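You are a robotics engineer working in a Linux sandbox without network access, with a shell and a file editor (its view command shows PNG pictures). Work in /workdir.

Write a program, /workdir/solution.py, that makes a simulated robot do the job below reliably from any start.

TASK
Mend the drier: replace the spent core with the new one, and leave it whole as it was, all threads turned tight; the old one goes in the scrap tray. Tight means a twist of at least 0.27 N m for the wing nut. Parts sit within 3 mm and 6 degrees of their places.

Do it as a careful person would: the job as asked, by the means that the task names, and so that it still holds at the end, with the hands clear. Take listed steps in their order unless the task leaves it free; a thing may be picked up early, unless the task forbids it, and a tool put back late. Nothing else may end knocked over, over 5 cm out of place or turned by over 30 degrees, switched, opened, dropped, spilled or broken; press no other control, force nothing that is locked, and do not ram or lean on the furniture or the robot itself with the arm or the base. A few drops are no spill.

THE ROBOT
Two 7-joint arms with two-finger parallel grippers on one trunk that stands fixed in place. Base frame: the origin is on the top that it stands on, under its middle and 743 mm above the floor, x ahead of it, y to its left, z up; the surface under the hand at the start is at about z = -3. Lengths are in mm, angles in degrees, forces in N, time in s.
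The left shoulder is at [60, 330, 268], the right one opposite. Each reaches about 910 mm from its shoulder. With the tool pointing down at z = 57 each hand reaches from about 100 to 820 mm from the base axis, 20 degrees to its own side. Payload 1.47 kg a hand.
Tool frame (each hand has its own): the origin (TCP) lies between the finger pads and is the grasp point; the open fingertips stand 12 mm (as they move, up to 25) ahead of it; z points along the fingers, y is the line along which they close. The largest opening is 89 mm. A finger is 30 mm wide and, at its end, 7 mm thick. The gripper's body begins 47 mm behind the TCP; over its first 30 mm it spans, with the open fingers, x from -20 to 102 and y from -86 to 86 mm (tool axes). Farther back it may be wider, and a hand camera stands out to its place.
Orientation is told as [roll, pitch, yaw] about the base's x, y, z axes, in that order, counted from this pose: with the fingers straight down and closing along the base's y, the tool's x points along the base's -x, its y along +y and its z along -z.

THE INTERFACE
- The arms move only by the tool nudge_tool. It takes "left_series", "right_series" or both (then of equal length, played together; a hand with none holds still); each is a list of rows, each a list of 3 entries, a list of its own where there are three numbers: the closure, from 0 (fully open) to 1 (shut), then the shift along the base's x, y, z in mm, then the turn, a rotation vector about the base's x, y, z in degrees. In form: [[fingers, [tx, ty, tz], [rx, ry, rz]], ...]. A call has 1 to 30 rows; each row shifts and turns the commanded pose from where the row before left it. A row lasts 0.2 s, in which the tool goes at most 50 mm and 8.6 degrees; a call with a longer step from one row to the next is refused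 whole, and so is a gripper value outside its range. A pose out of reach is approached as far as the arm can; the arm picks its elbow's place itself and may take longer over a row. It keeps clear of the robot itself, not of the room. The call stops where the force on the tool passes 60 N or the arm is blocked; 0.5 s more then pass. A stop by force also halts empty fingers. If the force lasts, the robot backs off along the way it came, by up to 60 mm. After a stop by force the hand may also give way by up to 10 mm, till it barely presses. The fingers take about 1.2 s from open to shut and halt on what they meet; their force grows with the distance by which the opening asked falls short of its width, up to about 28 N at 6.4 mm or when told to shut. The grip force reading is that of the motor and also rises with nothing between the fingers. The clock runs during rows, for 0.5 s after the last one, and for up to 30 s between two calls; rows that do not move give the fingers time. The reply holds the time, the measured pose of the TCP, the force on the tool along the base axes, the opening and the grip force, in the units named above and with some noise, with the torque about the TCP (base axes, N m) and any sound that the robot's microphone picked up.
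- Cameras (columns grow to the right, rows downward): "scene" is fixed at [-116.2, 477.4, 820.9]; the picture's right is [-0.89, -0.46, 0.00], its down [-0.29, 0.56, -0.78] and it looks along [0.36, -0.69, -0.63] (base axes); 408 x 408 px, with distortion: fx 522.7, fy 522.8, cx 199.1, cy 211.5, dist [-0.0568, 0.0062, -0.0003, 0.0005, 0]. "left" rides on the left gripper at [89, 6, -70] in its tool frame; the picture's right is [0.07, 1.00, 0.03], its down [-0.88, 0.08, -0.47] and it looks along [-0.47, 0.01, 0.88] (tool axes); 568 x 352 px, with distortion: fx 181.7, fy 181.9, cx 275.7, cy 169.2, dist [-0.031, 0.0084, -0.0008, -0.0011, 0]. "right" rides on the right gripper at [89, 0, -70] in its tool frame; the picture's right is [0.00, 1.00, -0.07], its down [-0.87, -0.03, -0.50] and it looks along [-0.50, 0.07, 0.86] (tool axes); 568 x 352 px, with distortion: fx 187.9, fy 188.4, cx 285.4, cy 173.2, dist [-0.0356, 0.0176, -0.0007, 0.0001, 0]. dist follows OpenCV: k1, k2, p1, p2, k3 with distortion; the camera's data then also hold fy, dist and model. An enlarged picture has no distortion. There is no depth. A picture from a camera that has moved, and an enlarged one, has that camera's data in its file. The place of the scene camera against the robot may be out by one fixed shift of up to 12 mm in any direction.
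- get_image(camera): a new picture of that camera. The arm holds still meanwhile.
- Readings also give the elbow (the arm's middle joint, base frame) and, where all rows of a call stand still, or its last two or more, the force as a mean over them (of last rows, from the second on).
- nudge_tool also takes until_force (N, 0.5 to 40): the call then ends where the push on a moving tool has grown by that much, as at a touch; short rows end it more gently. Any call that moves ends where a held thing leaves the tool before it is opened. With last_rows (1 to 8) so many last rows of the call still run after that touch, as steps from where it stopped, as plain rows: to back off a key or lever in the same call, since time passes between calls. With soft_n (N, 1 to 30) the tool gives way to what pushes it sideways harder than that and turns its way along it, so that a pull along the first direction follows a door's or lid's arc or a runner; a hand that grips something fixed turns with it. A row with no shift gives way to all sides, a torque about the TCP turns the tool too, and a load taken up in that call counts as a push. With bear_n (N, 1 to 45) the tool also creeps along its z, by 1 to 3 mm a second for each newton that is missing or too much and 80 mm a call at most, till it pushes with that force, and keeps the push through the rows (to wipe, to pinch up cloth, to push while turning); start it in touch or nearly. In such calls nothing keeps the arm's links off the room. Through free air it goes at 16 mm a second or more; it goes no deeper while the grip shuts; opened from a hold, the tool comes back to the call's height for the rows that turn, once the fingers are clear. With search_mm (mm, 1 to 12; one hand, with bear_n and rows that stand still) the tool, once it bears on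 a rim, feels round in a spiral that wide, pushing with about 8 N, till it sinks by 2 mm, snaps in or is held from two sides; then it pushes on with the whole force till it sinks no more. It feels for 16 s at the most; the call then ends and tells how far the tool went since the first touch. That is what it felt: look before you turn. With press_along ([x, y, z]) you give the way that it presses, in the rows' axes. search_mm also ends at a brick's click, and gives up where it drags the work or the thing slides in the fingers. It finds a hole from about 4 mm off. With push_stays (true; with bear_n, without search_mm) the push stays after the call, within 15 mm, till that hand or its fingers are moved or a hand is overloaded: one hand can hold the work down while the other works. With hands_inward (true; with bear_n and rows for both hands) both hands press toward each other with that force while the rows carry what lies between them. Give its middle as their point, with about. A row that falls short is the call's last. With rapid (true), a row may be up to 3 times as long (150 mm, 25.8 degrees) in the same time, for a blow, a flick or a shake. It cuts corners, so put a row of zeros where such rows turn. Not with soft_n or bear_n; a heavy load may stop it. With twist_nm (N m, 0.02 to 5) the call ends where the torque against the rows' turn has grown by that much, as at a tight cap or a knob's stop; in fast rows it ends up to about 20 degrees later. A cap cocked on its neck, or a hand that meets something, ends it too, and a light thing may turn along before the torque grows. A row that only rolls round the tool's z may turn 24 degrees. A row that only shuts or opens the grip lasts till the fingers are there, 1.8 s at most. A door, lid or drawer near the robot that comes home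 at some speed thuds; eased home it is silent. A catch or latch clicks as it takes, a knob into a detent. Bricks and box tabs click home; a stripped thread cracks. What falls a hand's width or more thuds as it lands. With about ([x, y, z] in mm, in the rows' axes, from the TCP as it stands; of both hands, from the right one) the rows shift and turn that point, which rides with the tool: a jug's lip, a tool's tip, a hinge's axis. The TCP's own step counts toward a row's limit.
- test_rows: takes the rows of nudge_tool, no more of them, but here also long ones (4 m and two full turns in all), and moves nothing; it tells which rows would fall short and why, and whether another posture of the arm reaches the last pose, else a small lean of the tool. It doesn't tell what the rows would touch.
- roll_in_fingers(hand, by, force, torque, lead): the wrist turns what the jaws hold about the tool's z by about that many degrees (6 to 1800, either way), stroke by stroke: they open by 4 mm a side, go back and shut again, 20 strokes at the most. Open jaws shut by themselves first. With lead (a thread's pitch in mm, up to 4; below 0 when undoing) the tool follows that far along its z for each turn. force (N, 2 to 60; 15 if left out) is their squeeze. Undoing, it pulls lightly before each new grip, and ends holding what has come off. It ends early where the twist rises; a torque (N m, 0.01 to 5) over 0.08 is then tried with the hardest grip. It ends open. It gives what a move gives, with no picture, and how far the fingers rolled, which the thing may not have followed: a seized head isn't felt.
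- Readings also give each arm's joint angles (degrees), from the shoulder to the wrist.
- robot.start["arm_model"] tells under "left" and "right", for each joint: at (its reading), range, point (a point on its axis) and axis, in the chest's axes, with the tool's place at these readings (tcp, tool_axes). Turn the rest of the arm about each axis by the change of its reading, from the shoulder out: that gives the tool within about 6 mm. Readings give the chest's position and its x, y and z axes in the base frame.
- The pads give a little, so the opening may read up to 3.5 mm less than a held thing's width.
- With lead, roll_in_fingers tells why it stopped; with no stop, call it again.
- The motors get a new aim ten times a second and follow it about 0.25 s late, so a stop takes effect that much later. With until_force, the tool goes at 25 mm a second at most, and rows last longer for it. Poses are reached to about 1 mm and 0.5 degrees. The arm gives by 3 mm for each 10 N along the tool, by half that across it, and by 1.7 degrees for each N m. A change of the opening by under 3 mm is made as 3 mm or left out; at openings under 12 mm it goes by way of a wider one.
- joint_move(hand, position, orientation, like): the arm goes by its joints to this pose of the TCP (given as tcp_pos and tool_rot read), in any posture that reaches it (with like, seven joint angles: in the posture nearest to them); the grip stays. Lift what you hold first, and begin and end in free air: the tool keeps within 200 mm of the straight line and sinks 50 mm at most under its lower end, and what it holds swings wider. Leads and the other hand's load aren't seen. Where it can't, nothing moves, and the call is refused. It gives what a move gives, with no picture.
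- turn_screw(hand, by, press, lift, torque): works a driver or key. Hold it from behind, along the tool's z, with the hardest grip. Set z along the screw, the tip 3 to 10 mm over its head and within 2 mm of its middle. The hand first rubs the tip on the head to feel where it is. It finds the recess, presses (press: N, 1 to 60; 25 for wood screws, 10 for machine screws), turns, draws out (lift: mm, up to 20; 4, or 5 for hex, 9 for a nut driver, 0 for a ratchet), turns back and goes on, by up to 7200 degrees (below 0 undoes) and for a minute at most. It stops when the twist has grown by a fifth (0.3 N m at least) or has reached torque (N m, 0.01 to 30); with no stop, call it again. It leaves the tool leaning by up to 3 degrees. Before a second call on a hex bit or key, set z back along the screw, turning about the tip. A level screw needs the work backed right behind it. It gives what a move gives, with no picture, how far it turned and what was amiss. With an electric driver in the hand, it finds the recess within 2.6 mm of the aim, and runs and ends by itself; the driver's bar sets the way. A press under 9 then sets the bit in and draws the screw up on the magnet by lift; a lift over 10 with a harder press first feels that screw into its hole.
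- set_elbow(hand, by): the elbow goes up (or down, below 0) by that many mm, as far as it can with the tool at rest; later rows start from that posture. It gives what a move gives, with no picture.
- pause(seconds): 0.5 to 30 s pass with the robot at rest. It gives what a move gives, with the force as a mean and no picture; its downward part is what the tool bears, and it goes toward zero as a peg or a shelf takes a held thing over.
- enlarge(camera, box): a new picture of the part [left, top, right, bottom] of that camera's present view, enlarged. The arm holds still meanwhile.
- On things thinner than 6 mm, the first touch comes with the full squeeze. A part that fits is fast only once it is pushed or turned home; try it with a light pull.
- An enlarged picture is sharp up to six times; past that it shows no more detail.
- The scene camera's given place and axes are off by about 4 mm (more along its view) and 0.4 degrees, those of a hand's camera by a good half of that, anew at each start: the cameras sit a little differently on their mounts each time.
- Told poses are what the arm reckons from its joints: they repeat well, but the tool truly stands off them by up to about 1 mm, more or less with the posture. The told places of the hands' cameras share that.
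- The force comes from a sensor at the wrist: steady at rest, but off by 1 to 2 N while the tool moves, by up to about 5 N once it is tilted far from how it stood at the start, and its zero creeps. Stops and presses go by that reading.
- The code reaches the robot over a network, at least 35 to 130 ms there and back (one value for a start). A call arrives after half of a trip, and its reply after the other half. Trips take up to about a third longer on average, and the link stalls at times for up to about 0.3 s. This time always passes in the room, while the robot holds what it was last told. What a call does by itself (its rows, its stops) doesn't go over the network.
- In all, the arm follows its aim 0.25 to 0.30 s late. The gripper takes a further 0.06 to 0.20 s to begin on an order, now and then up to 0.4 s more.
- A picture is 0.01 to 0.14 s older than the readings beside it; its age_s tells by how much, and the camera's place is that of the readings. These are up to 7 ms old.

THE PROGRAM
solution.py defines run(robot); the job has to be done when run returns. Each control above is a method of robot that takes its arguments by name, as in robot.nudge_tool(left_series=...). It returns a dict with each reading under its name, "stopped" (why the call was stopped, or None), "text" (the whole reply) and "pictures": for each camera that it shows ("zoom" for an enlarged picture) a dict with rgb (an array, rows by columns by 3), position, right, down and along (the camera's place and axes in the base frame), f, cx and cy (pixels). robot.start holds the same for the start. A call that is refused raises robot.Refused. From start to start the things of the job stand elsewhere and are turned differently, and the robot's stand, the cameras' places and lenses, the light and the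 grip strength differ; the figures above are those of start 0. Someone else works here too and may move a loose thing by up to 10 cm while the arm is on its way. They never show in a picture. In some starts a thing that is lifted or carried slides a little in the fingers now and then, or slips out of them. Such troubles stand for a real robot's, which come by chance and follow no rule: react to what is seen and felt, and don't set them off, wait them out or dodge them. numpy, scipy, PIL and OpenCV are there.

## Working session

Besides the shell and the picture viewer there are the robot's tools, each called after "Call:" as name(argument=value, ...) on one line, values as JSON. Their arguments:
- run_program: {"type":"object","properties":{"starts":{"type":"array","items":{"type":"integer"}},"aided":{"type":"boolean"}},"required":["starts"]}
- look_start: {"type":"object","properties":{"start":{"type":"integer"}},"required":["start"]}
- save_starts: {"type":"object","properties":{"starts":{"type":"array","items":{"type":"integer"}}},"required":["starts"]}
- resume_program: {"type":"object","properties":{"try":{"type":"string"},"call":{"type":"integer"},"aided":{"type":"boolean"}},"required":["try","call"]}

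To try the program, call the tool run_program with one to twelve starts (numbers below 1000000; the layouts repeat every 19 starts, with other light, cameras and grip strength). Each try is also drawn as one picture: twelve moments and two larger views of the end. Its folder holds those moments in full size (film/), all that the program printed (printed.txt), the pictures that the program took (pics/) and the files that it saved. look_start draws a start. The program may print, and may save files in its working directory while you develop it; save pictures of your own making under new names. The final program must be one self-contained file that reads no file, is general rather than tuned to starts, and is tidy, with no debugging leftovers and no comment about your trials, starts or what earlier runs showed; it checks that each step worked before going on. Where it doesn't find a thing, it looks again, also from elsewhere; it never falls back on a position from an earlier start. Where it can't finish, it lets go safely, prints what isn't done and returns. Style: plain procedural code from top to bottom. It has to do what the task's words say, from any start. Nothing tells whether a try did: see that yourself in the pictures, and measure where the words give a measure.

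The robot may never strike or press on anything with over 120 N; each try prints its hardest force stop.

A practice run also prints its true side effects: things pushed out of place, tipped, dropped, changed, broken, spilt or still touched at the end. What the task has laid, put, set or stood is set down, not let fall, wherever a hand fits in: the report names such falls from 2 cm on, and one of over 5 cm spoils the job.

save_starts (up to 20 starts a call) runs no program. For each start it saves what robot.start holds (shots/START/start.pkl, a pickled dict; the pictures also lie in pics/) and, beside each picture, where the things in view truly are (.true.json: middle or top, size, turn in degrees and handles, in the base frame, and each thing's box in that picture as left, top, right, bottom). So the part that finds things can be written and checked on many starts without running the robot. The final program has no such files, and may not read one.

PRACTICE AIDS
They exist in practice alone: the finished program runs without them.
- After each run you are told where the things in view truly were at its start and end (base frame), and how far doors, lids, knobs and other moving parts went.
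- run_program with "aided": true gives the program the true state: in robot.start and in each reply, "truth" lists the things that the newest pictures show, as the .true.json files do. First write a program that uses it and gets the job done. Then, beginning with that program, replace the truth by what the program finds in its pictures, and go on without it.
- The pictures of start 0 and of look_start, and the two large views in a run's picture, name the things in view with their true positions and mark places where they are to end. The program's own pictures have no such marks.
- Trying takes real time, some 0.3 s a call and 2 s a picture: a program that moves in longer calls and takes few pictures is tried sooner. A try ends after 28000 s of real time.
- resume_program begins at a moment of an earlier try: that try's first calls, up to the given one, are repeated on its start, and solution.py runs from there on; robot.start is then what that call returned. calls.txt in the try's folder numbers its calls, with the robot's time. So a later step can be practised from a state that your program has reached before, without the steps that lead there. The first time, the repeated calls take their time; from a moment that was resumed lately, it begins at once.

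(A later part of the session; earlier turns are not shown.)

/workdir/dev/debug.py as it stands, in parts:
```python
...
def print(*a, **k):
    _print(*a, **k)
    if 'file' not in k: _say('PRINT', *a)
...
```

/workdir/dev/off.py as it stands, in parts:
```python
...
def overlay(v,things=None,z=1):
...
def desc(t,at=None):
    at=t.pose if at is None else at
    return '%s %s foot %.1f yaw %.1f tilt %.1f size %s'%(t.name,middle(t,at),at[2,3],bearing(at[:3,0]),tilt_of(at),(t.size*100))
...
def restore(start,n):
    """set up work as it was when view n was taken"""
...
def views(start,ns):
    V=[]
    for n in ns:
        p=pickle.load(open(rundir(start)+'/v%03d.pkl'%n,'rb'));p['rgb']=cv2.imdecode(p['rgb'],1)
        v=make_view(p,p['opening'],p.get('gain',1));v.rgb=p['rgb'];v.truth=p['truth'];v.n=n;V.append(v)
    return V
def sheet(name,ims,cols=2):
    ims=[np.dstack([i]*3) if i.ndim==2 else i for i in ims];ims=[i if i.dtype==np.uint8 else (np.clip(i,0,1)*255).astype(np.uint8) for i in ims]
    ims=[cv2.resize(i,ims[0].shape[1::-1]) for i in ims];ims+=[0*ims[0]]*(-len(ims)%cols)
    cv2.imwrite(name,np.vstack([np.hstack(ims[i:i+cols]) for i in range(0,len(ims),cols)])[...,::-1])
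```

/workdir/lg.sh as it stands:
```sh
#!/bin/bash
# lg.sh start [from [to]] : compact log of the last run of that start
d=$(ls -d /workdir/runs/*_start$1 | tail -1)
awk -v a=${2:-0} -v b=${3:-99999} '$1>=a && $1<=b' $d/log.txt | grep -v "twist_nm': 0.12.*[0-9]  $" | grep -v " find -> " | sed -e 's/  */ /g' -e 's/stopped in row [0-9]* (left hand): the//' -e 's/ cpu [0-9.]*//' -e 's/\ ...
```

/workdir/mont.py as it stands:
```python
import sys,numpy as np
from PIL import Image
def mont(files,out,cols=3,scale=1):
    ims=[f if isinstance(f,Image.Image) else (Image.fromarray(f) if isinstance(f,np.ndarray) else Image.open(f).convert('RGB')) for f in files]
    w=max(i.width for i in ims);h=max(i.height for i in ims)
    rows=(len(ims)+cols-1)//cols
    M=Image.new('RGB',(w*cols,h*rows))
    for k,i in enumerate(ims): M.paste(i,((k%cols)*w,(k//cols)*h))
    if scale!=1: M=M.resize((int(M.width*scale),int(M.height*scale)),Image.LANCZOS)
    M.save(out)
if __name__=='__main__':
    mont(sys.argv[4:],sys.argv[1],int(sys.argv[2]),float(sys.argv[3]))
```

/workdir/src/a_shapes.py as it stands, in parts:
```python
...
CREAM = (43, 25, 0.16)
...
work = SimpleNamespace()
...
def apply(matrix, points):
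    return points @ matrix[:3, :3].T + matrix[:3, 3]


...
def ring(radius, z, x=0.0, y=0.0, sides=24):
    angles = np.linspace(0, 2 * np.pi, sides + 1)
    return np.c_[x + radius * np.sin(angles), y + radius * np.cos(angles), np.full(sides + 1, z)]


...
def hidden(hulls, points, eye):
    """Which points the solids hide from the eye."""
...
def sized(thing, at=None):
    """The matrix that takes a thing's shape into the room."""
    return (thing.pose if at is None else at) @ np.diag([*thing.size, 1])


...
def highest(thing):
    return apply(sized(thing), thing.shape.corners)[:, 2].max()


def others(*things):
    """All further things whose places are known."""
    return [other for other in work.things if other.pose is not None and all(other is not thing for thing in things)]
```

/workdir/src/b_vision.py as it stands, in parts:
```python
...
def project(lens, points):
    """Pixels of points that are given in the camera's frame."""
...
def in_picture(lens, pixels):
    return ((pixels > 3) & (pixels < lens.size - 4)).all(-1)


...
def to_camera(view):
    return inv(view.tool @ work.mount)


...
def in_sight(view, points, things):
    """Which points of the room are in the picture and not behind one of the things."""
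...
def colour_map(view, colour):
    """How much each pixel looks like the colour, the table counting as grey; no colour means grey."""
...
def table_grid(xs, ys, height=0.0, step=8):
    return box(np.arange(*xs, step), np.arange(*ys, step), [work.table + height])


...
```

```bash
cd /workdir; grep -h -E "END|edge|straight|elbow" runs/017*/log.txt | cut -c1-200; W=190 ./lg.sh 200 0 640 | tail -n +9 | head -60
```

```text
  14.5   straight [18.6, -9.9, 35.9, 97.0, 5.6, 91.0, 129.7] [55.3, -8.2, 3.5, 97.6, 0.4, 90.2, 134.0] 
  26.5    edge 6.000000000000001 610.0 gain [105.5 104.2 103.5] grey [136.5 128.6 124.9]
 241.0  straight [46.3, 34.0, 30.4, 95.1, -19.6, 56.5, 23.2] [66.1, 30.3, 6.0, 95.8, -3.5, 54.1, 13.1] 
 246.5  straight [48.9, 32.8, 27.2, 95.9, -17.7, 55.4, -97.8] [67.3, 30.0, 4.7, 96.1, -2.9, 54.0, -107.1] 
 383.8  straight [17.0, 19.9, 22.1, 113.7, -10.0, 48.3, -15.4] [32.3, 18.8, 5.8, 113.5, -2.6, 48.2, -20.5] 
 421.2  straight [35.5, -63.7, 27.6, 161.0, 25.0, 80.7, -45.6] [56.0, -57.5, 12.2, 162.1, 10.7, 75.0, -30.0] 
 426.2  straight [49.5, -9.5, 24.6, 129.8, 4.7, 58.8, -18.5] [71.8, -8.6, 3.1, 129.7, 0.6, 58.8, -15.2] 
 472.5  straight [41.9, -8.0, 32.3, 131.7, 5.3, 55.3, 131.1] [66.0, -6.7, 9.0, 131.6, 1.3, 55.1, 134.3] 
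 788.3  straight [42.4, 1.6, 34.2, 112.8, -0.9, 66.0, 107.4] [64.4, 1.4, 12.0, 112.7, -0.2, 66.0, 106.9] 
 834.5  straight [101.6, -24.5, -24.2, 134.7, -10.6, 68.3, -126.7] [74.6, -22.0, -0.8, 134.8, -0.3, 67.3, -136.0] 
 986.9  straight [32.3, -27.9, 36.0, 135.6, 17.1, 68.3, 88.8] [65.9, -22.3, 7.0, 136.1, 2.6, 65.8, 101.6] 
1002.1  straight [69.9, -20.4, -24.4, 144.9, -10.0, 54.3, 22.8] [44.9, -18.5, -0.3, 145.0, 0.1, 53.7, 14.5] 
1026.5  straight [47.6, -24.0, 23.2, 135.9, 9.8, 66.6, -24.7] [70.5, -22.0, 3.1, 136.3, 0.9, 65.6, -16.9] 
1049.2  END real 1276 cpu 114 pictures 101
  24.4    edge 12.0 760.0 gain [92.6 95.3 89.8] grey [104.7 110.6 111.3]
  73.0  straight [48.2, -33.1, -26.8, 165.9, -20.0, 45.7, -20.6] [31.1, -30.5, -7.3, 166.5, -5.3, 43.6, -31.4] 
  84.4  straight [50.4, -15.8, 29.8, 146.8, 10.8, 47.6, 42.2] [76.5, -13.8, 3.8, 147.1, 1.5, 46.8, 49.2] 
 213.4  straight [47.0, 36.2, 20.4, 88.8, -14.4, 57.6, 131.4] [57.5, 34.5, 6.6, 89.2, -4.6, 56.6, 125.6] 
 217.8  straight [45.2, 36.5, 22.5, 89.1, -15.9, 57.5, 42.2] [56.9, 34.5, 7.4, 89.7, -5.2, 55.8, 35.8] 
 355.1  straight [38.1, -62.9, 26.0, 161.4, 23.4, 79.6, 46.1] [55.8, -57.9, 12.4, 162.4, 10.8, 74.9, 59.4] 
 439.9  straight [53.4, -40.3, -29.5, 161.7, -22.6, 56.8, 43.0] [27.8, -35.8, -3.3, 162.5, -2.7, 53.3, 26.8] 
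 476.4  straight [36.1, -5.7, 22.8, 130.4, 2.8, 54.8, 117.3] [52.9, -5.3, 6.3, 130.4, 0.8, 54.8, 118.8] 
 737.0  straight [33.5, 1.9, 29.3, 112.5, -0.7, 65.7, 33.3] [57.4, 1.7, 5.1, 112.4, 0.2, 65.8, 32.6] 
 783.9  straight [79.0, -21.4, -21.3, 133.0, -8.3, 67.1, -117.7] [60.0, -19.8, -4.5, 133.2, -1.6, 66.4, -123.5] 
 960.6  straight [27.8, -21.4, 24.3, 133.8, 9.3, 65.9, 46.0] [48.8, -19.4, 5.7, 134.0, 1.9, 65.1, 52.5] 
 978.7  straight [51.2, -42.1, -25.4, 158.8, -18.9, 61.8, -79.2] [35.3, -38.9, -10.3, 159.2, -7.4, 59.4, -89.0] 
 989.4  straight [18.7, 2.6, 44.9, 112.3, -2.3, 65.9, 64.5] [61.2, 1.8, 1.7, 112.4, -0.3, 65.7, 63.0] 
1019.6  END real 1271 cpu 117 pictures 100
  18.2   straight [32.4, -8.2, 24.0, 96.7, 3.3, 91.0, 132.3] [56.0, -7.4, 2.9, 96.7, 0.4, 90.8, 135.0] 
  31.7    edge -7.0 610.0 gain [107.9  97.8 100.2] grey [143.  133.8 124.9]
  73.4  straight [53.3, -4.8, 24.4, 118.3, 2.0, 65.9, 107.0] [79.2, -4.4, -0.7, 118.3, -0.2, 65.9, 108.7] 
  83.7  straight [95.7, -65.8, -25.7, 167.7, -24.0, 77.0, 30.3] [71.3, -60.2, -4.0, 168.9, -3.7, 71.5, 10.7] 
  98.7  straight [111.6, 8.0, -28.8, 96.9, 3.9, 76.2, -67.7] [83.4, 7.1, 1.7, 97.0, -0.3, 76.0, -64.8] 
 265.5  straight [90.8, 20.8, -29.4, 113.4, 13.4, 48.8, 84.0] [64.9, 18.4, -1.6, 113.7, 0.8, 47.8, 92.7] 
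 393.6  straight [26.8, -7.9, 27.5, 145.8, 5.5, 41.4, 109.9] [47.2, -7.0, 7.0, 145.8, 1.3, 41.2, 113.1] 
 436.1  straight [58.1, -2.2, 20.1, 122.7, 0.9, 59.6, -42.4] [58.1, -2.2, 20.1, 122.7, 1.0, 59.5, -42.5] 
 440.9  straight [55.0, -2.2, 22.9, 122.6, 1.1, 59.7, 47.5] [55.1, -2.2, 22.9, 122.6, 1.1, 59.7, 47.4] 
 489.8  straight [79.7, 7.9, -20.6, 128.9, 3.7, 43.6, -3.3] [59.3, 7.4, 0.0, 129.0, -0.4, 43.3, -0.3] 
 529.2   straight [66.3, 25.0, 40.8, 56.0, -16.6, 104.1, 69.8] [88.2, 21.1, 5.1, 56.5, -1.9, 102.5, 62.2] 
 546.3   straight [76.3, 8.6, 20.9, 121.7, -3.9, 50.5, -140.5] [91.0, 8.1, 5.7, 121.8, -0.9, 50.2, -142.6] 
 616.1  elbow [-181.1, 427.1, 412.9] [28.4, -69.2, 34.1, 166.2, 32.0, 80.7, 66.0]
 617.4  straight [28.4, -69.2, 34.1, 166.2, 32.0, 80.7, 66.0] [45.7, -61.7, 20.1, 167.7, 18.4, 73.3, 79.9] 
 626.1  straight [29.2, 9.0, 30.5, 128.3, -6.3, 44.1, 93.8] [56.5, 7.9, 2.6, 128.1, -0.1, 43.9, 89.2] 
 635.4  straight [62.7, 9.1, 22.3, 110.0, -3.8, 61.4, 116.7] [80.4, 8.5, 3.6, 110.0, -0.5, 61.3, 114.3] 
 647.5  straight [73.9, 9.0, 23.2, 121.5, -4.3, 50.7, -140.3] [92.0, 8.2, 4.5, 121.6, -0.5, 50.5, -143.1] 
 658.6  straight [88.5, 30.7, -23.2, 91.8, 13.6, 60.5, -58.6] [75.7, 28.9, -7.1, 92.0, 4.1, 59.3, -52.6] 
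 667.7  straight [91.3, 21.0, -30.3, 113.4, 14.3, 49.0, 83.3] [64.3, 18.4, -1.2, 113.7, 1.2, 47.8, 92.5] 
 718.2  straight [44.6, -61.5, 20.7, 167.3, 19.1, 73.7, -40.5] [56.1, -59.0, 10.4, 167.8, 9.7, 71.2, -31.6] 
 732.4  straight [64.6, 9.3, 20.5, 109.6, -3.9, 61.5, 116.7] [80.9, 8.6, 3.1, 109.8, -0.7, 61.2, 114.2] 
 744.4  straight [74.0, 9.0, 23.1, 121.4, -4.4, 50.4, -140.4] [92.0, 8.3, 4.6, 121.5, -0.6, 50.3, -143.1] 
 757.4  straight [89.5, 30.9, -24.4, 91.7, 13.9, 60.6, -58.4] [75.4, 29.0, -6.8, 91.7, 3.5, 59.8, -51.8] 
 764.6  straight [82.0, 19.9, -20.2, 113.0, 9.4, 48.6, 26.9] [68.0, 18.8, -5.1, 113.1, 2.6, 48.1, 31.5] 
 815.5  straight [32.9, 8.4, 27.1, 128.4, -5.8, 44.3, 93.6] [52.0, 7.5, 7.7, 128.5, -1.8, 44.1, 90.7] 
 824.4  straight [63.3, 9.3, 21.9, 109.5, -4.0, 62.0, 117.0] [81.9, 8.6, 2.1, 109.6, -0.3, 61.8, 114.1] 
 836.2  straight [74.4, 8.6, 22.8, 121.6, -4.2, 50.5, -140.3] [93.6, 7.9, 2.9, 121.7, -0.4, 50.3, -143.1] 
 847.3  straight [89.1, 30.8, -24.0, 91.9, 13.9, 60.3, -58.4] [75.4, 28.7, -6.8, 92.4, 3.6, 59.1, -52.2] 
 856.2  straight [92.0, 21.2, -30.8, 113.2, 14.1, 49.1, 83.6] [65.3, 18.2, -1.9, 113.7, 0.7, 47.8, 92.8] 
 904.3  straight [94.9, -63.3, -24.8, 167.0, -22.6, 75.2, -0.9] [71.8, -58.2, -4.0, 167.9, -3.4, 70.4, -19.1] 
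 946.6  straight [99.1, 23.5, -38.7, 112.5, 19.1, 50.6, 80.3] [72.5, 19.0, -9.7, 112.9, 4.5, 48.8, 90.5] 
 956.0  straight [75.3, -7.2, -21.1, 145.8, -4.0, 40.8, -2.7] [53.8, -6.7, 0.5, 145.8, 0.0, 40.9, -5.7] 
 999.7  straight [93.5, 9.3, -34.8, 128.3, 7.8, 44.7, -36.3] [68.1, 7.8, -9.0, 128.4, 2.0, 44.3, -32.0] 
1018.5  straight [74.5, 8.7, 22.7, 121.8, -4.4, 50.2, -140.1] [92.9, 8.0, 3.7, 121.8, -0.7, 50.0, -142.8] 
1029.3  straight [89.4, 30.9, -24.2, 92.0, 14.2, 60.1, -58.4] [75.5, 28.9, -6.9, 92.3, 3.8, 59.0, -52.1] 
1035.8  straight [82.2, 19.6, -20.2, 113.3, 9.0, 48.4, 27.2] [67.2, 18.5, -4.0, 113.6, 1.7, 47.8, 32.0] 
1089.9  straight [31.7, 8.9, 28.0, 128.2, -6.0, 44.1, 93.6] [57.5, 7.9, 1.7, 128.2, -0.4, 43.9, 89.4] 
1099.2  straight [63.7, 9.3, 21.5, 109.5, -4.1, 61.7, 117.1] [81.4, 8.6, 2.7, 109.5, -0.6, 61.6, 114.5] 
1111.2  straight [74.5, 8.7, 22.7, 121.9, -4.5, 50.0, -139.7] [88.8, 8.1, 7.9, 122.1, -1.6, 49.7, -141.8] 
1122.0  straight [88.4, 30.7, -22.9, 91.9, 13.1, 60.3, -58.4] [75.6, 28.8, -6.9, 92.4, 3.6, 59.1, -52.6] 
1129.1  straight [82.4, 19.9, -20.4, 112.9, 9.5, 49.1, 26.8] [67.3, 18.8, -4.0, 113.1, 2.1, 48.4, 31.7] 
1177.3  straight [39.8, -63.8, 25.2, 167.4, 23.3, 75.0, 75.2] [59.5, -59.1, 7.3, 168.4, 6.7, 70.3, 91.0] 
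1192.4  straight [57.5, 9.7, 28.1, 109.7, -5.4, 61.8, 118.1] [76.8, 8.6, 7.6, 109.8, -1.5, 61.5, 115.1] 
1204.5  straight [70.6, 9.1, 26.7, 121.6, -5.4, 50.6, -139.5] [93.1, 8.2, 3.5, 121.5, -1.0, 50.5, -142.8] 
1215.3  straight [89.1, 30.7, -24.1, 92.0, 14.0, 60.3, -58.8] [75.7, 28.6, -7.2, 92.5, 4.0, 58.9, -52.4] 
1223.8  straight [92.3, 21.4, -31.1, 113.1, 14.3, 49.1, 84.0] [65.6, 18.6, -2.2, 113.3, 0.8, 48.1, 93.2] 
1273.3  straight [93.2, -62.4, -23.7, 167.0, -21.4, 74.5, -2.3] [71.4, -57.9, -3.8, 167.9, -3.3, 70.3, -19.4] 
1313.5  straight [93.5, 21.9, -32.5, 112.7, 15.4, 49.6, 23.0] [67.5, 18.9, -4.4, 112.7, 2.2, 48.6, 32.0] 
1364.7  straight [39.9, -64.1, 25.1, 167.3, 23.2, 75.3, 75.6] [59.6, -59.3, 7.4, 168.2, 6.8, 70.7, 91.2] 
1379.8  straight [62.0, 9.5, 23.4, 109.5, -4.5, 61.9, 117.7] [81.1, 8.7, 3.1, 109.7, -0.7, 61.6, 114.7] 
1391.9  straight [73.8, 9.0, 23.4, 121.7, -4.4, 50.3, -140.1] [89.8, 8.3, 6.9, 121.8, -1.1, 50.0, -142.6] 
1403.0  straight [88.6, 30.6, -23.1, 92.1, 13.3, 60.0, -58.4] [75.7, 28.6, -6.9, 92.7, 3.6, 58.7, -52.3] 
1410.4  straight [82.4, 19.8, -20.5, 113.0, 9.3, 48.8, 27.0] [67.5, 18.8, -4.4, 113.0, 2.0, 48.5, 32.1] 
1461.1  straight [39.2, -64.5, 25.6, 167.3, 23.6, 75.7, 74.8] [58.8, -59.5, 8.2, 168.2, 7.4, 71.0, 90.4] 
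1477.6  straight [57.6, 9.7, 27.9, 109.5, -5.4, 61.8, 117.5] [81.3, 8.5, 2.6, 109.5, -0.6, 61.7, 114.0] 
1489.8  straight [74.3, 8.8, 22.7, 121.5, -4.0, 50.6, -140.9] [91.8, 8.0, 4.6, 121.6, -0.4, 50.4, -143.5] 
1502.0  straight [88.5, 30.5, -23.1, 92.5, 13.7, 59.4, -58.6] [75.6, 28.8, -7.0, 92.6, 4.1, 58.6, -52.6] 
1510.5  straight [91.7, 21.4, -30.7, 113.0, 14.6, 49.3, 83.1] [68.0, 18.7, -5.0, 113.3, 2.4, 48.1, 91.5] 
1568.7  straight [33.1, 8.2, 26.5, 128.8, -4.9, 43.8, -27.6] [57.4, 7.4, 1.9, 128.8, 0.2, 43.7, -31.5] 
1587.8  straight [67.8, 9.4, 29.6, 121.5, -6.1, 50.7, -139.2] [92.7, 8.3, 3.9, 121.3, -0.8, 50.7, -143.1] 
1599.7  straight [89.0, 30.5, -23.7, 92.2, 13.6, 60.0, -58.6] [75.9, 28.6, -7.2, 92.5, 3.9, 59.0, -52.6] 
1608.3  straight [91.7, 21.5, -30.8, 112.8, 14.7, 49.5, 83.1] [64.8, 18.6, -1.6, 113.1, 1.2, 48.3, 92.4] 
1658.2  straight [94.0, -63.3, -24.6, 167.2, -22.5, 75.1, -1.6] [71.5, -58.3, -4.1, 168.1, -3.7, 70.4, -19.4] 
1700.1  straight [89.6, 20.8, -28.2, 113.1, 12.9, 49.1, 24.6] [67.0, 18.6, -3.7, 113.2, 1.5, 48.3, 32.6] 
1748.7  straight [39.9, -63.4, 25.0, 167.2, 22.8, 75.0, 75.6] [59.5, -58.7, 7.4, 168.1, 6.6, 70.5, 91.1] 
1763.9  straight [62.3, 9.6, 22.9, 109.3, -4.3, 62.0, 116.7] [81.5, 8.9, 2.5, 109.3, -0.5, 61.9, 114.0] 
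1776.1  straight [74.3, 9.1, 22.8, 121.4, -4.5, 50.5, -140.0] [91.8, 8.4, 4.7, 121.5, -0.9, 50.3, -142.7] 
1787.1  straight [88.4, 30.7, -23.1, 92.0, 13.5, 60.1, -58.7] [75.7, 28.8, -7.1, 92.3, 3.9, 59.2, -52.9] 
1794.1  straight [82.3, 19.6, -20.4, 113.4, 9.3, 48.4, 26.9] [67.7, 18.6, -4.7, 113.5, 2.2, 47.9, 31.7] 
1827.8  END real 2021 cpu 311 pictures 359
  23.9    edge -4.0 730.0 gain [ 92.  100.5 101.2] grey [124.5 124.3 128.6]
  80.0  straight [59.0, 10.9, 21.6, 120.7, -5.2, 49.5, -6.4] [75.9, 10.0, 4.0, 120.8, -0.8, 49.3, -9.6] 
 220.4  straight [34.4, 35.9, 35.9, 94.8, -24.3, 57.0, 48.1] [55.3, 31.0, 9.7, 95.3, -6.0, 54.3, 37.0] 
 349.1  straight [20.9, 13.5, 20.7, 122.3, -6.8, 45.1, 105.8] [40.0, 12.6, 1.0, 122.4, -0.3, 45.0, 101.1] 
 422.0  straight [74.3, 26.2, -27.1, 106.0, 14.9, 51.3, 40.0] [51.7, 23.7, -1.7, 106.3, 0.5, 50.1, 49.5] 
 757.2  straight [31.8, -0.7, 30.2, 117.1, 0.5, 63.4, 31.8] [31.8, -0.7, 30.2, 117.1, 0.5, 63.4, 31.8] 
 762.8  straight [32.4, -0.7, 29.7, 117.1, 0.3, 63.5, -87.9] [32.3, -0.7, 29.7, 117.1, 0.3, 63.5, -88.0] 
 977.2  straight [11.3, -23.7, 37.3, 134.6, 15.5, 65.6, 130.1] [44.3, -18.8, 8.0, 135.1, 2.7, 63.5, 141.1] 
 993.0  straight [45.5, 0.1, -23.6, 138.7, 0.2, 41.0, 22.0] [45.5, 0.0, -23.6, 138.8, 0.1, 40.9, 22.1] 
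 997.5  straight [43.0, 0.2, -21.1, 138.6, 0.0, 41.0, -68.3] [43.0, 0.1, -21.1, 138.8, 0.0, 41.0, -68.1] 
1000.9  straight [42.8, -3.9, -20.6, 136.5, -1.9, 47.0, -66.5] [25.9, -3.6, -3.7, 136.5, -0.4, 46.9, -67.7] 
1009.0  straight [39.9, -0.7, 22.4, 117.1, 0.2, 63.4, 32.2] [39.8, -0.8, 22.4, 117.2, 0.4, 63.2, 32.1] 
1014.2  straight [39.7, -0.5, 22.6, 117.2, 0.2, 63.2, -87.8] [39.7, -0.5, 22.6, 117.2, 0.2, 63.3, -87.7] 
1023.0  straight [12.6, -23.5, 36.0, 135.0, 15.4, 65.0, 69.3] [48.4, -18.9, 4.1, 135.6, 1.7, 62.9, 80.9] 
1044.3  END real 1324 cpu 114 pictures 103
 31.7 find_on_table -> 0.88 new core [45. -218.5 36.5] foot -4.9 yaw -0.8 tilt 0.0 | true [46, -218, 39] foot -3.0 yaw -98.0 tilt 0 v0-11 c28
 31.7 survey -> None v0-13 c28
 31.7 edge -7.0 610.0 gain [107.9 97.8 100.2] grey [143. 133.8 124.9]
 73.4 straight [53.3, -4.8, 24.4, 118.3, 2.0, 65.9, 107.0] [79.2, -4.4, -0.7, 118.3, -0.2, 65.9, 108.7] 
 73.4 identify -> 0.18 shell [151.5 -111.7 111.1] foot 38.1 yaw 83.1 tilt 0.2 | true [152, -111, 110] foot 39.0 yaw -97.0 tilt 0 v14-15 q 0.85 l 0.21 c36
 83.7 straight [95.7, -65.8, -25.7, 167.7, -24.0, 77.0, 30.3] [71.3, -60.2, -4.0, 168.9, -3.7, 71.5, 10.7] 
 83.7 identify -> 0.27 scrap tray [137.6 143.2 14.1] foot -2.5 yaw 24.4 tilt 0.0 | true [138, 148, 15] foot -3.0 yaw -66.0 tilt 0 v16-17 q 0.78 l 0.35 c43
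 98.7 straight [111.6, 8.0, -28.8, 96.9, 3.9, 76.2, -67.7] [83.4, 7.1, 1.7, 97.0, -0.3, 76.0, -64.8] 
 98.7 identify -> 0.11 new core [45.6 -217.6 37.1] foot -4.3 yaw -1.1 tilt 1.1 | true [46, -218, 39] foot -3.0 yaw -98.0 tilt 0 v19-20 q 0.66 l 0.17 c52
 98.7 identify -> 0.12 new core [45.6 -217.6 37.2] foot -4.3 yaw -1.0 tilt 1.1 | true [46, -218, 39] foot -3.0 yaw -98.0 tilt 0 v19-20 q 0.67 l 0.18 c52
 106.8 identify -> 0.3 wing nut [144. -171.5 167.1] foot 154.5 yaw 113.1 tilt 0.2 | true [144, -171, 168] foot 155.0 yaw 113.0 tilt 0 v21-22 q 0.84 l 0.36 c58
 112.8 identify -> 0.33 wing nut [158.4 -52.1 165.3] foot 152.7 yaw 83.2 tilt 0.4 | true [159, -52, 166] foot 153.0 yaw -97.0 tilt 0 v23-24 q 0.89 l 0.37 c64
 112.8 x left hand would fall short: row 4, 5, 6, 7, 8, 9, 10 (row 4: the arm would meet the other arm; short by 6.0 mm and 0.0 degrees; an
 122.0 straddle -> (90, np.float64(8.074962712808414)) wing nut [144.1 -171.4 167.1] foot 154.5 yaw 113.1 tilt 0.0 | true [144, -171, 168] foot 155.0 yaw 113.0 tilt 0 c80
 254.2 identify -> 0.0 new core [45.6 -217.6 37.2] foot -4.3 yaw -1.0 tilt 1.1 | true [46, -218, 39] foot -3.0 yaw -98.0 tilt 0 v25-25 q 0.41 l 0.04 c167
 256.8 look_in_hand -> True wing nut [295. -140.1 25.7] foot 13.0 yaw -159.7 tilt 0.3 | true [295, -140, 26] foot 13.0 yaw -160.0 tilt 0 v26-26 grip [-0.4 -0. 43.8] [-0.2 -0.2] q 0.76 l 0.12
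 258.8 . {'until_force': 5} [295.4, -141.0, 40.6] -159.6 F [-0.1, 0.6, 0.7] Tz -0.01 w 5.1 the force on the tool changed by as much 
 258.8 lower_onto -> None wing nut [295. -140. 8.9] foot -3.7 yaw -160.0 tilt 0.0 | true [295, -140, 26] foot 13.0 yaw -160.0 tilt 0 v25-26 c170
 258.8 tool [295.4 -141. 40.6] yaw -160 lean [0.4 0.5] wrist 71 w 5.1
 260.1 take_nut_off -> None wing nut [295. -140. 8.9] foot -3.7 yaw -160.0 tilt 0.0 | true [295, -140, 26] foot 13.0 yaw -160.0 tilt 0 v25-26 c171
 265.5 straight [90.8, 20.8, -29.4, 113.4, 13.4, 48.8, 84.0] [64.9, 18.4, -1.6, 113.7, 0.8, 47.8, 92.7] 
 268.7 identify -> 0.31 wing nut [294.8 -140.3 9.9] foot -2.7 yaw -159.5 tilt 0.3 | true [295, -140, 10] foot -3.0 yaw -160.0 tilt 0 v27-28 q 0.88 l 0.35 c179
 277.3 straddle -> (180, np.float64(23.23415720612971)) wing nut [158.4 -52.1 165.3] foot 152.7 yaw 83.2 tilt 0.0 | true [159, -52, 166] foot 153.0 yaw -97.0 tilt 0 c186
 384.9 look_in_hand -> True wing nut [279.9 24.8 30. ] foot 17.3 yaw -119.9 tilt 0.6 | true [280, 25, 30] foot 17.0 yaw 60.0 tilt 0 v30-30 grip [-1. -0.2 39.6] [0.1 0.2] q 0.78 l 0.11 c242
 387.2 . {'until_force': 5} [280.4, 25.0, 36.9] -119.6 F [-0.3, 0.0, 0.9] Tz 0.01 w 5.1 the force on the tool changed by as much 
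 387.2 lower_onto -> None wing nut [280. 25. 8.9] foot -3.7 yaw -120.0 tilt 0.0 | true [280, 25, 30] foot 17.0 yaw 60.0 tilt 0 v29-30 c243
 387.2 tool [280.4 25. 36.9] yaw -120 lean [0.5 -0.6] wrist 120 w 5.1
 388.4 take_nut_off -> None wing nut [280. 25. 8.9] foot -3.7 yaw -120.0 tilt 0.0 | true [280, 25, 30] foot 17.0 yaw 60.0 tilt 0 v29-30 c244
 393.6 straight [26.8, -7.9, 27.5, 145.8, 5.5, 41.4, 109.9] [47.2, -7.0, 7.0, 145.8, 1.3, 41.2, 113.1] 
 396.9 identify -> 0.3 wing nut [279.7 24.1 9.6] foot -3.0 yaw -119.5 tilt 0.2 | true [280, 24, 10] foot -3.0 yaw 60.0 tilt 0 v31-32 q 0.83 l 0.36 c252
 405.6 still_there -> True shell [151.5 -111.7 111.1] foot 38.1 yaw 83.1 tilt 0.2 | true [152, -111, 110] foot 39.0 yaw -97.0 tilt 0 v34-34 q 0.87 l 0.25 c257
 412.2 pick -> None shell [151.5 -111.7 111.1] foot 38.1 yaw 83.1 tilt 0.2 | true [152, -111, 110] foot 39.0 yaw -97.0 tilt 0 v33-34 c262
 412.2 tool [151.1 -111.5 181.4] yaw 173 lean [-0.1 -0.2] wrist 71 w 22.8
 420.4 look_in_hand -> True shell [414.8 -5.2 92. ] foot 18.9 yaw 99.7 tilt 0.3 | true [415, -5, 90] foot 19.0 yaw -80.0 tilt 1 v35-35 grip [-0.4 -0.4 143.6] [0.2 0.2] q 0.79 l 0.20 c266
 423.1 . {'until_force': 14} [415.0, -5.1, 140.2] -170.4 F [0.2, -0.5, -8.3] Tz 0.01 w 22.8 the force on the tool changed by as much 
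 423.1 lower_onto -> None shell [415. -5. 69.3] foot -3.7 yaw 100.0 tilt 0.0 | true [415, -5, 90] foot 19.0 yaw -80.0 tilt 1 v35-35 c267
 423.1 tool [415. -5.1 140.2] yaw -170 lean [-0.1 -0.2] wrist 52 w 22.8
 431.7 identify -> 0.27 shell [415.5 -5.6 69.1] foot -3.9 yaw 99.8 tilt 0.1 | true [416, -5, 68] foot -3.0 yaw -80.0 tilt 0 v36-37 q 0.86 l 0.31 c275
 436.1 straight [58.1, -2.2, 20.1, 122.7, 0.9, 59.6, -42.4] [58.1, -2.2, 20.1, 122.7, 1.0, 59.5, -42.5] 
 440.9 straight [55.0, -2.2, 22.9, 122.6, 1.1, 59.7, 47.5] [55.1, -2.2, 22.9, 122.6, 1.1, 59.7, 47.4] 
 440.9 identify -> 0.31 spring plate [151.4 -111.8 127.5] foot 112.1 yaw 83.0 tilt 0.4 | true [152, -111, 130] foot 113.0 yaw -97.0 tilt 0 v38-39 q 0.79 l 0.39 c283
 449.4 still_there -> True spring plate [151.2 -111.5 127.5] foot 112.1 yaw 82.5 tilt 0.4 | true [152, -111, 130] foot 113.0 yaw -97.0 tilt 0 v41-41 q 0.75 l 0.33 c288
 454.5 pick -> None spring plate [151.2 -111.5 127.5] foot 112.1 yaw 82.5 tilt 0.4 | true [152, -111, 130] foot 113.0 yaw -97.0 tilt 0 v40-41 c292
 454.5 tool [150.8 -111.1 152.4] yaw 113 lean [-0.1 -0.1] wrist 12 w 26.8
 458.6 identify -> 0.09 new core [123.9 -112.6 37.7] foot -3.8 yaw -1.2 tilt 1.3 | true [46, -218, 39] foot -3.0 yaw -98.0 tilt 0 v42-42 q 0.84 l 0.11 c295
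 458.6 PRINT Mishap: the new core has been moved.
 463.2 look_in_hand -> True spring plate [294.6 -65.4 34.5] foot 19.1 yaw 100.2 tilt 0.7 | true [295, -66, 36] foot 19.0 yaw -79.0 tilt 1 v43-43 grip [-0.1 0. 39.6] [1. -0.4] q 0.67 l 0.16 c
 465.6 . {'until_force': 5} [294.2, -64.9, 36.2] 130.1 F [-0.4, 0.7, 0.7] Tz 0.01 w 26.8 the force on the tool changed by as much 
 465.6 lower_onto -> None spring plate [295. -65. 11.7] foot -3.7 yaw 100.0 tilt 0.0 | true [295, -66, 36] foot 19.0 yaw -79.0 tilt 1 v43-43 c299
 465.6 tool [294.2 -64.9 36.2] yaw 130 lean [0.1 -0.7] wrist 16 w 26.8
 475.3 identify -> 0.25 shell [415.7 -5.4 69.7] foot -3.3 yaw 99.6 tilt 0.1 | true [416, -5, 68] foot -3.0 yaw -80.0 tilt 0 v44-45 q 0.84 l 0.30 c307
 482.5 identify -> 0.25 scrap tray [137.2 143.1 13.3] foot -3.2 yaw 24.5 tilt 0.0 | true [138, 148, 15] foot -3.0 yaw -66.0 tilt 0 v46-47 q 0.71 l 0.35 c313
 489.8 straight [79.7, 7.9, -20.6, 128.9, 3.7, 43.6, -3.3] [59.3, 7.4, 0.0, 129.0, -0.4, 43.3, -0.3] 
 493.2 identify -> 0.33 spring plate [294.7 -65.3 11.3] foot -4.1 yaw 100.3 tilt 1.0 | true [295, -65, 14] foot -3.0 yaw -79.0 tilt 0 v49-50 q 0.78 l 0.42 c322
 502.6 identify -> 0.0 new core [123.9 -112.6 37.7] foot -3.8 yaw -1.2 tilt 1.3 | true [46, -218, 39] foot -3.0 yaw -98.0 tilt 0 v51-52 q 0.55 l 0.04 c328
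 502.6 identify -> 0.0 new core [123.9 -112.6 37.7] foot -3.8 yaw -1.2 tilt 1.3 | true [46, -218, 39] foot -3.0 yaw -98.0 tilt 0 v51-52 q 0.63 l 0.05 c328
 529.2 straight [66.3, 25.0, 40.8, 56.0, -16.6, 104.1, 69.8] [88.2, 21.1, 5.1, 56.5, -1.9, 102.5, 62.2] 
 529.2 identify -> 0.1 new core [45.3 -217.4 37.6] foot -3.9 yaw 0.3 tilt 0.5 | true [46, -218, 39] foot -3.0 yaw -98.0 tilt 0 v57-58 q 0.83 l 0.13 c344
 546.3 straight [76.3, 8.6, 20.9, 121.7, -3.9, 50.5, -140.5] [91.0, 8.1, 5.7, 121.8, -0.9, 50.2, -142.6] 
 546.3 identify -> 0.17 new core [44.9 -217.4 37.5] foot -4.0 yaw 0.7 tilt 0.3 | true [46, -218, 39] foot -3.0 yaw -98.0 tilt 0 v59-61 q 0.68 l 0.26 c354
```

```bash
cd /workdir && sed -i 's/| grep -v " find -> "/| grep -v " straight "/' lg.sh && W=200 ./lg.sh 200 547 612 | cut -c1-170 | tail -n 12; cat > dev/g4.py <<'EOF'
exec(open('/workdir/dev/off.py').read())
restore(195,14);V=views(195,[0,1,2,3,5,7,9,11])
ims=[V[0].rgb,colour_map(V[0],None),overlay(V[3],[work.leaflet]),colour_map(V[3],None)]
restore(200,21);V=views(200,[19,20,57,58])
for v in V: ims+=[v.rgb,colour_map(v,CREAM)]
sheet('/tmp/a.png',[cv2.resize(i,None,fx=.7,fy=.7) for i in ims],4)
EOF
python3 dev/g4.py
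```

```text
 581.8 identify -> 0.0 shell [415.7 -5.4 69.7] foot -3.3 yaw 99.6 tilt 0.1 | true [416, -5, 68] foot -3.0 yaw -80.0 tilt 0 v70-70 q 0.24 l 0.00 c379
 584.1 still_there -> True spent core [151.5 -111.4 78.7] foot 37.2 yaw 83.0 tilt 1.3 | true [152, -111, 80] foot 39.0 yaw -97.0 tilt 0 v71-71 q 0.68 l 0.12 c381
 590.2 pick -> None spent core [151.5 -111.4 78.7] foot 37.2 yaw 83.0 tilt 1.3 | true [152, -111, 80] foot 39.0 yaw -97.0 tilt 0 v70-71 c385
 590.2 tool [150.8 -111.9 114.1] yaw -127 lean [1.2 -0.8] wrist 136 w 50.7
 590.2 PRINT Mishap: there is no room to set down the spent core.
 594.9 identify -> 0.0 new core [44.9 -217.4 37.5] foot -4.0 yaw 0.7 tilt 0.3 | true [46, -218, 39] foot -3.0 yaw -98.0 tilt 0 v72-72 q 0.49 l 0.04 c388
 594.9 identify -> 0.0 shell [415.7 -5.4 69.7] foot -3.3 yaw 99.6 tilt 0.1 | true [416, -5, 68] foot -3.0 yaw -80.0 tilt 0 v72-72 q 0.27 l 0.00 c388
 596.8 look_in_hand -> True spent core [265.3 -229.8 61.6] foot 20.1 yaw 59.8 tilt 0.5 | true [265, -230, 62] foot 20.0 yaw -120.0 tilt 1 v73-73 grip [-0.2 0.1 75.4] [0.9
 599.1 . {'until_force': 5} [264.3, -230.5, 72.8] -150.3 F [-0.3, -0.3, -1.9] Tz 0.0 w 50.7 the force on the tool changed by as much 
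 599.1 lower_onto -> None spent core [265. -230. 37.5] foot -3.9 yaw 60.0 tilt 0.0 | true [265, -230, 62] foot 20.0 yaw -120.0 tilt 1 v72-73 c391
 599.1 tool [264.3 -230.5 72.8] yaw -150 lean [0.4 -0.2] wrist 109 w 50.7
 608.6 identify -> 0.26 shell [415.7 -5.5 69.6] foot -3.4 yaw 99.8 tilt 0.0 | true [416, -5, 68] foot -3.0 yaw -80.0 tilt 0 v74-75 q 0.85 l 0.30 c399
```

View /tmp/a.png

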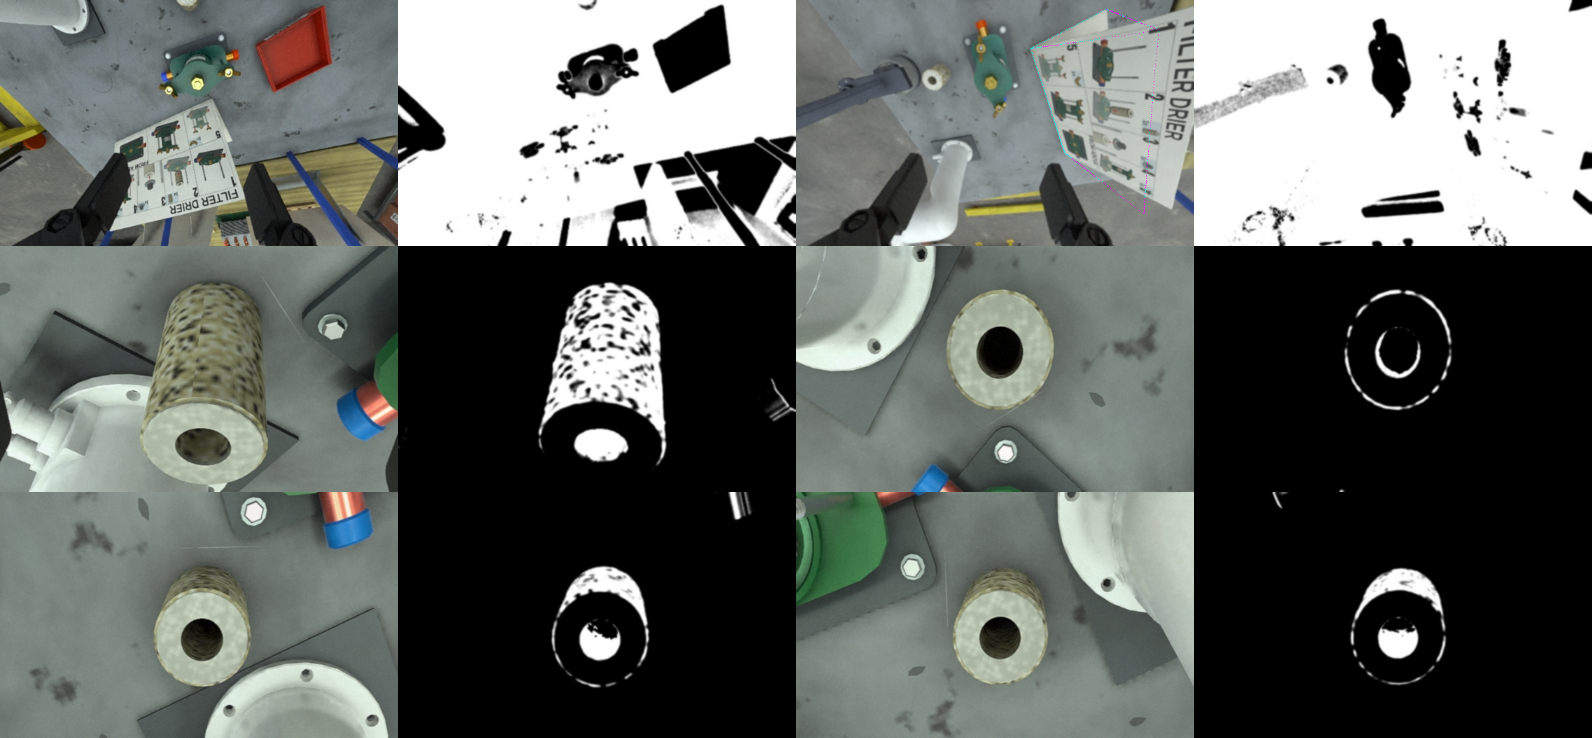

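```bash
cd /workdir && cat > dev/g5.py <<'EOF'
exec(open('/workdir/dev/off.py').read())
for d in ['017_start191','017_start195','017_start200','017_start203','015_start201','015_start202','015_start204']:
    p=restore(d,14);l=p['truth']['leaflet'][0]
    print(d,desc(work.leaflet),'top %.0f'%highest(work.leaflet),l['centre'],l['yaw'],l.get('foot_top_z'),l.get('size'))
# colours of the cores' faces
for d in ['017_start191','017_start195','017_start200','017_start203']:
    out={}
    for line in open('runs/%s/log.txt'%d):
        if 'identify' in line and 'core' in line and float(line.split(' q ')[1].split()[0])>.64:
            a,b=map(int,line.split(' v')[-1].split()[0].split('-'))
            if a==b: continue
            restore(d,b+1);t=work.fresh if 'new core' in line else work.spent
            if t.pose is None or len(out.get(t.name,[]))>2: continue
            v=views(d,[a])[0];hsv=cv2.cvtColor(np.float32(v.image/work.grey),cv2.COLOR_RGB2HSV)
            u=project(v.lens,apply(to_camera(v)@sized(t),ring(19,86))).astype(int)
            P=np.vstack([ring(26.7,z) for z in range(30,80,8)]);P=P[~hidden(t.shape.hulls,P,inv(to_camera(v)@sized(t))[:3,3])]
            w=project(v.lens,apply(to_camera(v)@sized(t),P)).astype(int);w=w[in_picture(v.lens,w)];u=u[in_picture(v.lens,u)]
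            out.setdefault(t.name,[]).append('%s %s'%((np.median(hsv[u[:,1],u[:,0]],0)*[1,100,100]).round(),(np.median(hsv[w[:,1],w[:,0]],0)*[1,100,100]).round() if len(w) else ''))
    for k in out: print(d[-3:],k,*out[k],sep=' | ')
EOF
python3 dev/g5.py
```

```text
017_start191 leaflet [ 437.4 -309.9  127.4] foot -3.9 yaw 100.1 tilt 0.0 size [99.5 99.5 99.5] top 259 [433.0, -306.0, 126.0] -80.0 [-3.0, 255.0] [407.0, 187.0, 257.0]
017_start195 leaflet [ 533.9 -200.8  127.8] foot -7.1 yaw 103.8 tilt 0.0 size [102.2 102.2 102.2] top 263 [534.0, -202.0, 126.0] -76.0 [-9.0, 261.0] [428.0, 196.0, 270.0]
017_start200 leaflet [ 379.9 -365.8  124.8] foot -0.9 yaw 63.1 tilt 0.0 size [95.2 95.2 95.2] top 250 [380.0, -367.0, 124.0] -117.0 [-3.0, 251.0] [402.0, 184.0, 254.0]Traceback (most recent call last):
  File "/workdir/dev/g5.py", line 3, in <module>
    p=restore(d,14);l=p['truth']['leaflet'][0]
                      ~~~~~~~~~~^^^^^^^^^^^
KeyError: 'leaflet'
```

```bash
cd /workdir && sed -i "s/^for d in \['017_start191','017_start195','017_start200','017_start203','015.*/for d in []:/" dev/g5.py && python3 dev/g5.py; grep -A0 " x left" runs/017_start200/log.txt | awk '$1>585 && $1<800' | cut -c1-170 | head -5
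```

```text
191 | new core | [ 54.   8. 139.] [46. 26. 81.] | [ 51.   8. 138.] [50. 24. 98.]
191 | spent core | [38. 31. 77.] [33. 16. 61.] | [39. 31. 71.] [15. 42. 58.] | [38. 32. 65.] [19. 32. 60.]
195 | new core | [ 48.   7. 176.] [ 43.  20. 119.] | [ 49.   7. 171.] [ 47.  21. 125.]
195 | spent core | [36. 26. 94.] [32. 13. 74.] | [36. 25. 83.] [12. 31. 60.] | [36. 26. 87.] [17. 23. 77.]
200 | new core | [147.   3. 140.] [57. 13. 87.] | [147.   3. 140.] [57. 13. 87.] | [147.   3. 142.] [55. 14. 81.]
200 | spent core | [44. 22. 64.] [47.  7. 55.] | [44. 22. 64.] [47.  7. 55.] | [44. 20. 60.] [36.  7. 49.]
203 | new core | [ 46.   7. 178.]  | [ 45.   8. 145.] [46. 26. 93.]
203 | spent core | [38. 30. 75.] [34. 18. 62.] | [38. 32. 80.] [17. 36. 62.] | [38. 32. 83.] [21. 32. 77.]
```

```bash
cd /workdir && cat > dev/g6.py <<'EOF'
exec(open('/workdir/dev/off.py').read())
def chroma(px): return np.median(px/(px.mean(1,keepdims=True)+1e-3),0)
def tab(V,things):
    P=table_grid((120,520),(-250,300));o=[]
    for v in V:
        s=in_sight(v,P,things+v.fingers);u=project(v.lens,apply(to_camera(v),P[s])).astype(int);o.append(v.image[u[:,1],u[:,0]])
    return chroma(np.vstack(o))
def mode(V):
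    px=np.vstack([v.image[:230:4,100:-100:4].reshape(-1,3) for v in V])+1;c=px/px.mean(1,keepdims=True);m=np.median(c,0)
    for r in (.1,.05): m=np.median(c[norm(c-m,axis=1)<r],0)
    return m
for d in ['017_start191','017_start195','017_start200','017_start203']:
    restore(d,14);V=views(d,range(5));Z=views(d,[16,17,27,28,31,32])
    print(d,'wide: true',100*tab(V[:4],others()),'spots',100*tab(V[:4],[]),'mode',100*mode(V[:4]),'old',100*work.grey/work.grey.mean())
    g=work.gain;print('             zoom: true',100*tab(V[4:],others())/g,'later',100*tab(Z,others())/g,'spots',100*tab(V[4:],[])/g,'mode',100*mode(V[4:])/g,'old',100*work.grey/work.grey.mean()/g)
EOF
python3 dev/g6.py
```

```text
017_start191 wide: true [103.   99.4  97.6] spots [103.1  99.4  97.3] mode [102.8  99.5  97.7] old [105.   99.   96.1]
             zoom: true [97.2 95.7 94.4] later [97.7 95.4 94.2] spots [97.4 95.8 94. ] mode [97.1 95.8 94.5] old [99.5 95.  92.8]
017_start195 wide: true [ 94.6 102.1 103.3] spots [ 94.8 102.2 103. ] mode [ 94.5 102.  103.5] old [ 96.2 101.6 102.2]
             zoom: true [102.  104.1 118.5] later [102.4 107.1 114.8] spots [102.  104.4 118.3] mode [102.1 104.1 118.4] old [103.9 106.6 113.9]
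017_start200 wide: true [104.8 100.5  94.8] spots [104.8 100.5  94.6] mode [104.7 100.5  94.8] old [106.8  99.9  93.3]
             zoom: true [ 89.7 106.4  98.9] later [ 95.1 102.2  97.2] spots [ 89.7 106.4  98.7] mode [ 89.6 106.4  99. ] old [ 99.  102.1  93.1]
017_start203 wide: true [ 97.5  99.1 103.4] spots [ 97.6  99.1 103.3] mode [ 97.5  99.1 103.4] old [ 99.   98.8 102.2]
             zoom: true [112.   96.5  98.9] later [105.8  98.7 102.3] spots [111.9  96.5  98.8] mode [112.   96.5  98.9] old [107.6  98.3 101. ]
```

```bash
cd /workdir && cat > dev/g7.py <<'EOF'
exec(open('/workdir/dev/off.py').read())
def tab(v):
    P=table_grid((60,560),(-280,330),step=5)
    s=in_sight(v,P,others()+v.fingers);u=project(v.lens,apply(to_camera(v),P[s])).astype(int);px=v.rgb[u[:,1],u[:,0]]+1.
    return np.median(px/px.mean(1,keepdims=True),0) if len(px)>30 else np.zeros(3)
d='017_start200'
for n in list(range(0,13))+list(range(14,40)):
    restore(d,max(n,14));v=views(d,[n])[0];m=v.rgb.mean((0,1))
    print(n,'Z' if v.lens.dist is None else 'W',(100*tab(v)).round(),(100*m/m.mean()).round(),end='\n' if n%2 else '   ||  ')
EOF
python3 dev/g7.py
```

```text
0 W [105. 100.  95.] [109. 101.  90.]   ||  1 W [104. 101.  95.] [112. 100.  89.]
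2 W [105. 100.  95.] [108. 100.  91.]   ||  3 W [105. 100.  95.] [110. 101.  90.]
4 Z [ 97. 104.  99.] [102. 104.  94.]   ||  5 W [105. 101.  95.] [105. 102.  92.]
6 Z [ 97. 104.  99.] [ 96. 107.  97.]   ||  7 W [105. 100.  95.] [109. 101.  90.]
8 Z [ 97. 104.  99.] [103. 105.  92.]   ||  9 W [104. 100.  95.] [109. 101.  90.]
10 Z [ 97. 104.  99.] [101. 105.  93.]   ||  11 W [105. 101.  95.] [109. 101.  90.]
12 Z [ 97. 104.  99.] [ 97. 107.  96.]   ||  14 Z [ 97. 104.  99.] [ 99. 107.  94.]   ||  15 Z [ 97. 104.  99.] [ 98. 107.  95.]
16 Z [ 97. 104.  99.] [127.  92.  80.]   ||  17 Z [ 97. 104.  99.] [125.  93.  81.]
18 W [105. 101.  95.] [107. 102.  91.]   ||  19 Z [ 97. 104.  99.] [ 98. 105.  97.]
20 Z [ 96. 104.  99.] [ 97. 104.  99.]   ||  21 Z [ 97. 104.  99.] [ 94. 112.  94.]
22 Z [ 97. 104.  99.] [ 98. 108.  94.]   ||  23 Z [ 97. 104.  99.] [100. 109.  91.]
24 Z [ 97. 104.  99.] [108. 102.  90.]   ||  25 W [105. 100.  95.] [111. 100.  89.]
26 Z [ 97. 104.  99.] [ 97. 105.  98.]   ||  27 Z [ 97. 104.  99.] [ 98. 105.  98.]
28 Z [ 97. 104.  99.] [ 98. 105.  98.]   ||  29 W [105. 100.  95.] [114.  97.  88.]
30 Z [ 97. 104.  99.] [ 99. 103.  98.]   ||  31 Z [ 97. 104.  99.] [ 98. 104.  98.]
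32 Z [ 97. 104.  99.] [ 98. 105.  97.]   ||  33 W [105. 100.  95.] [110. 100.  89.]
34 Z [ 97. 104.  99.] [ 99. 106.  94.]   ||  35 Z [ 97. 104.  99.] [101. 105.  95.]
36 Z [ 97. 104.  99.] [ 96. 107.  97.]   ||  37 Z [ 97. 104.  99.] [ 96. 106.  97.]
38 Z [ 97. 104.  99.] [ 98. 105.  97.]   ||  39 Z [ 97. 104.  99.] [ 96. 108.  96.]
```

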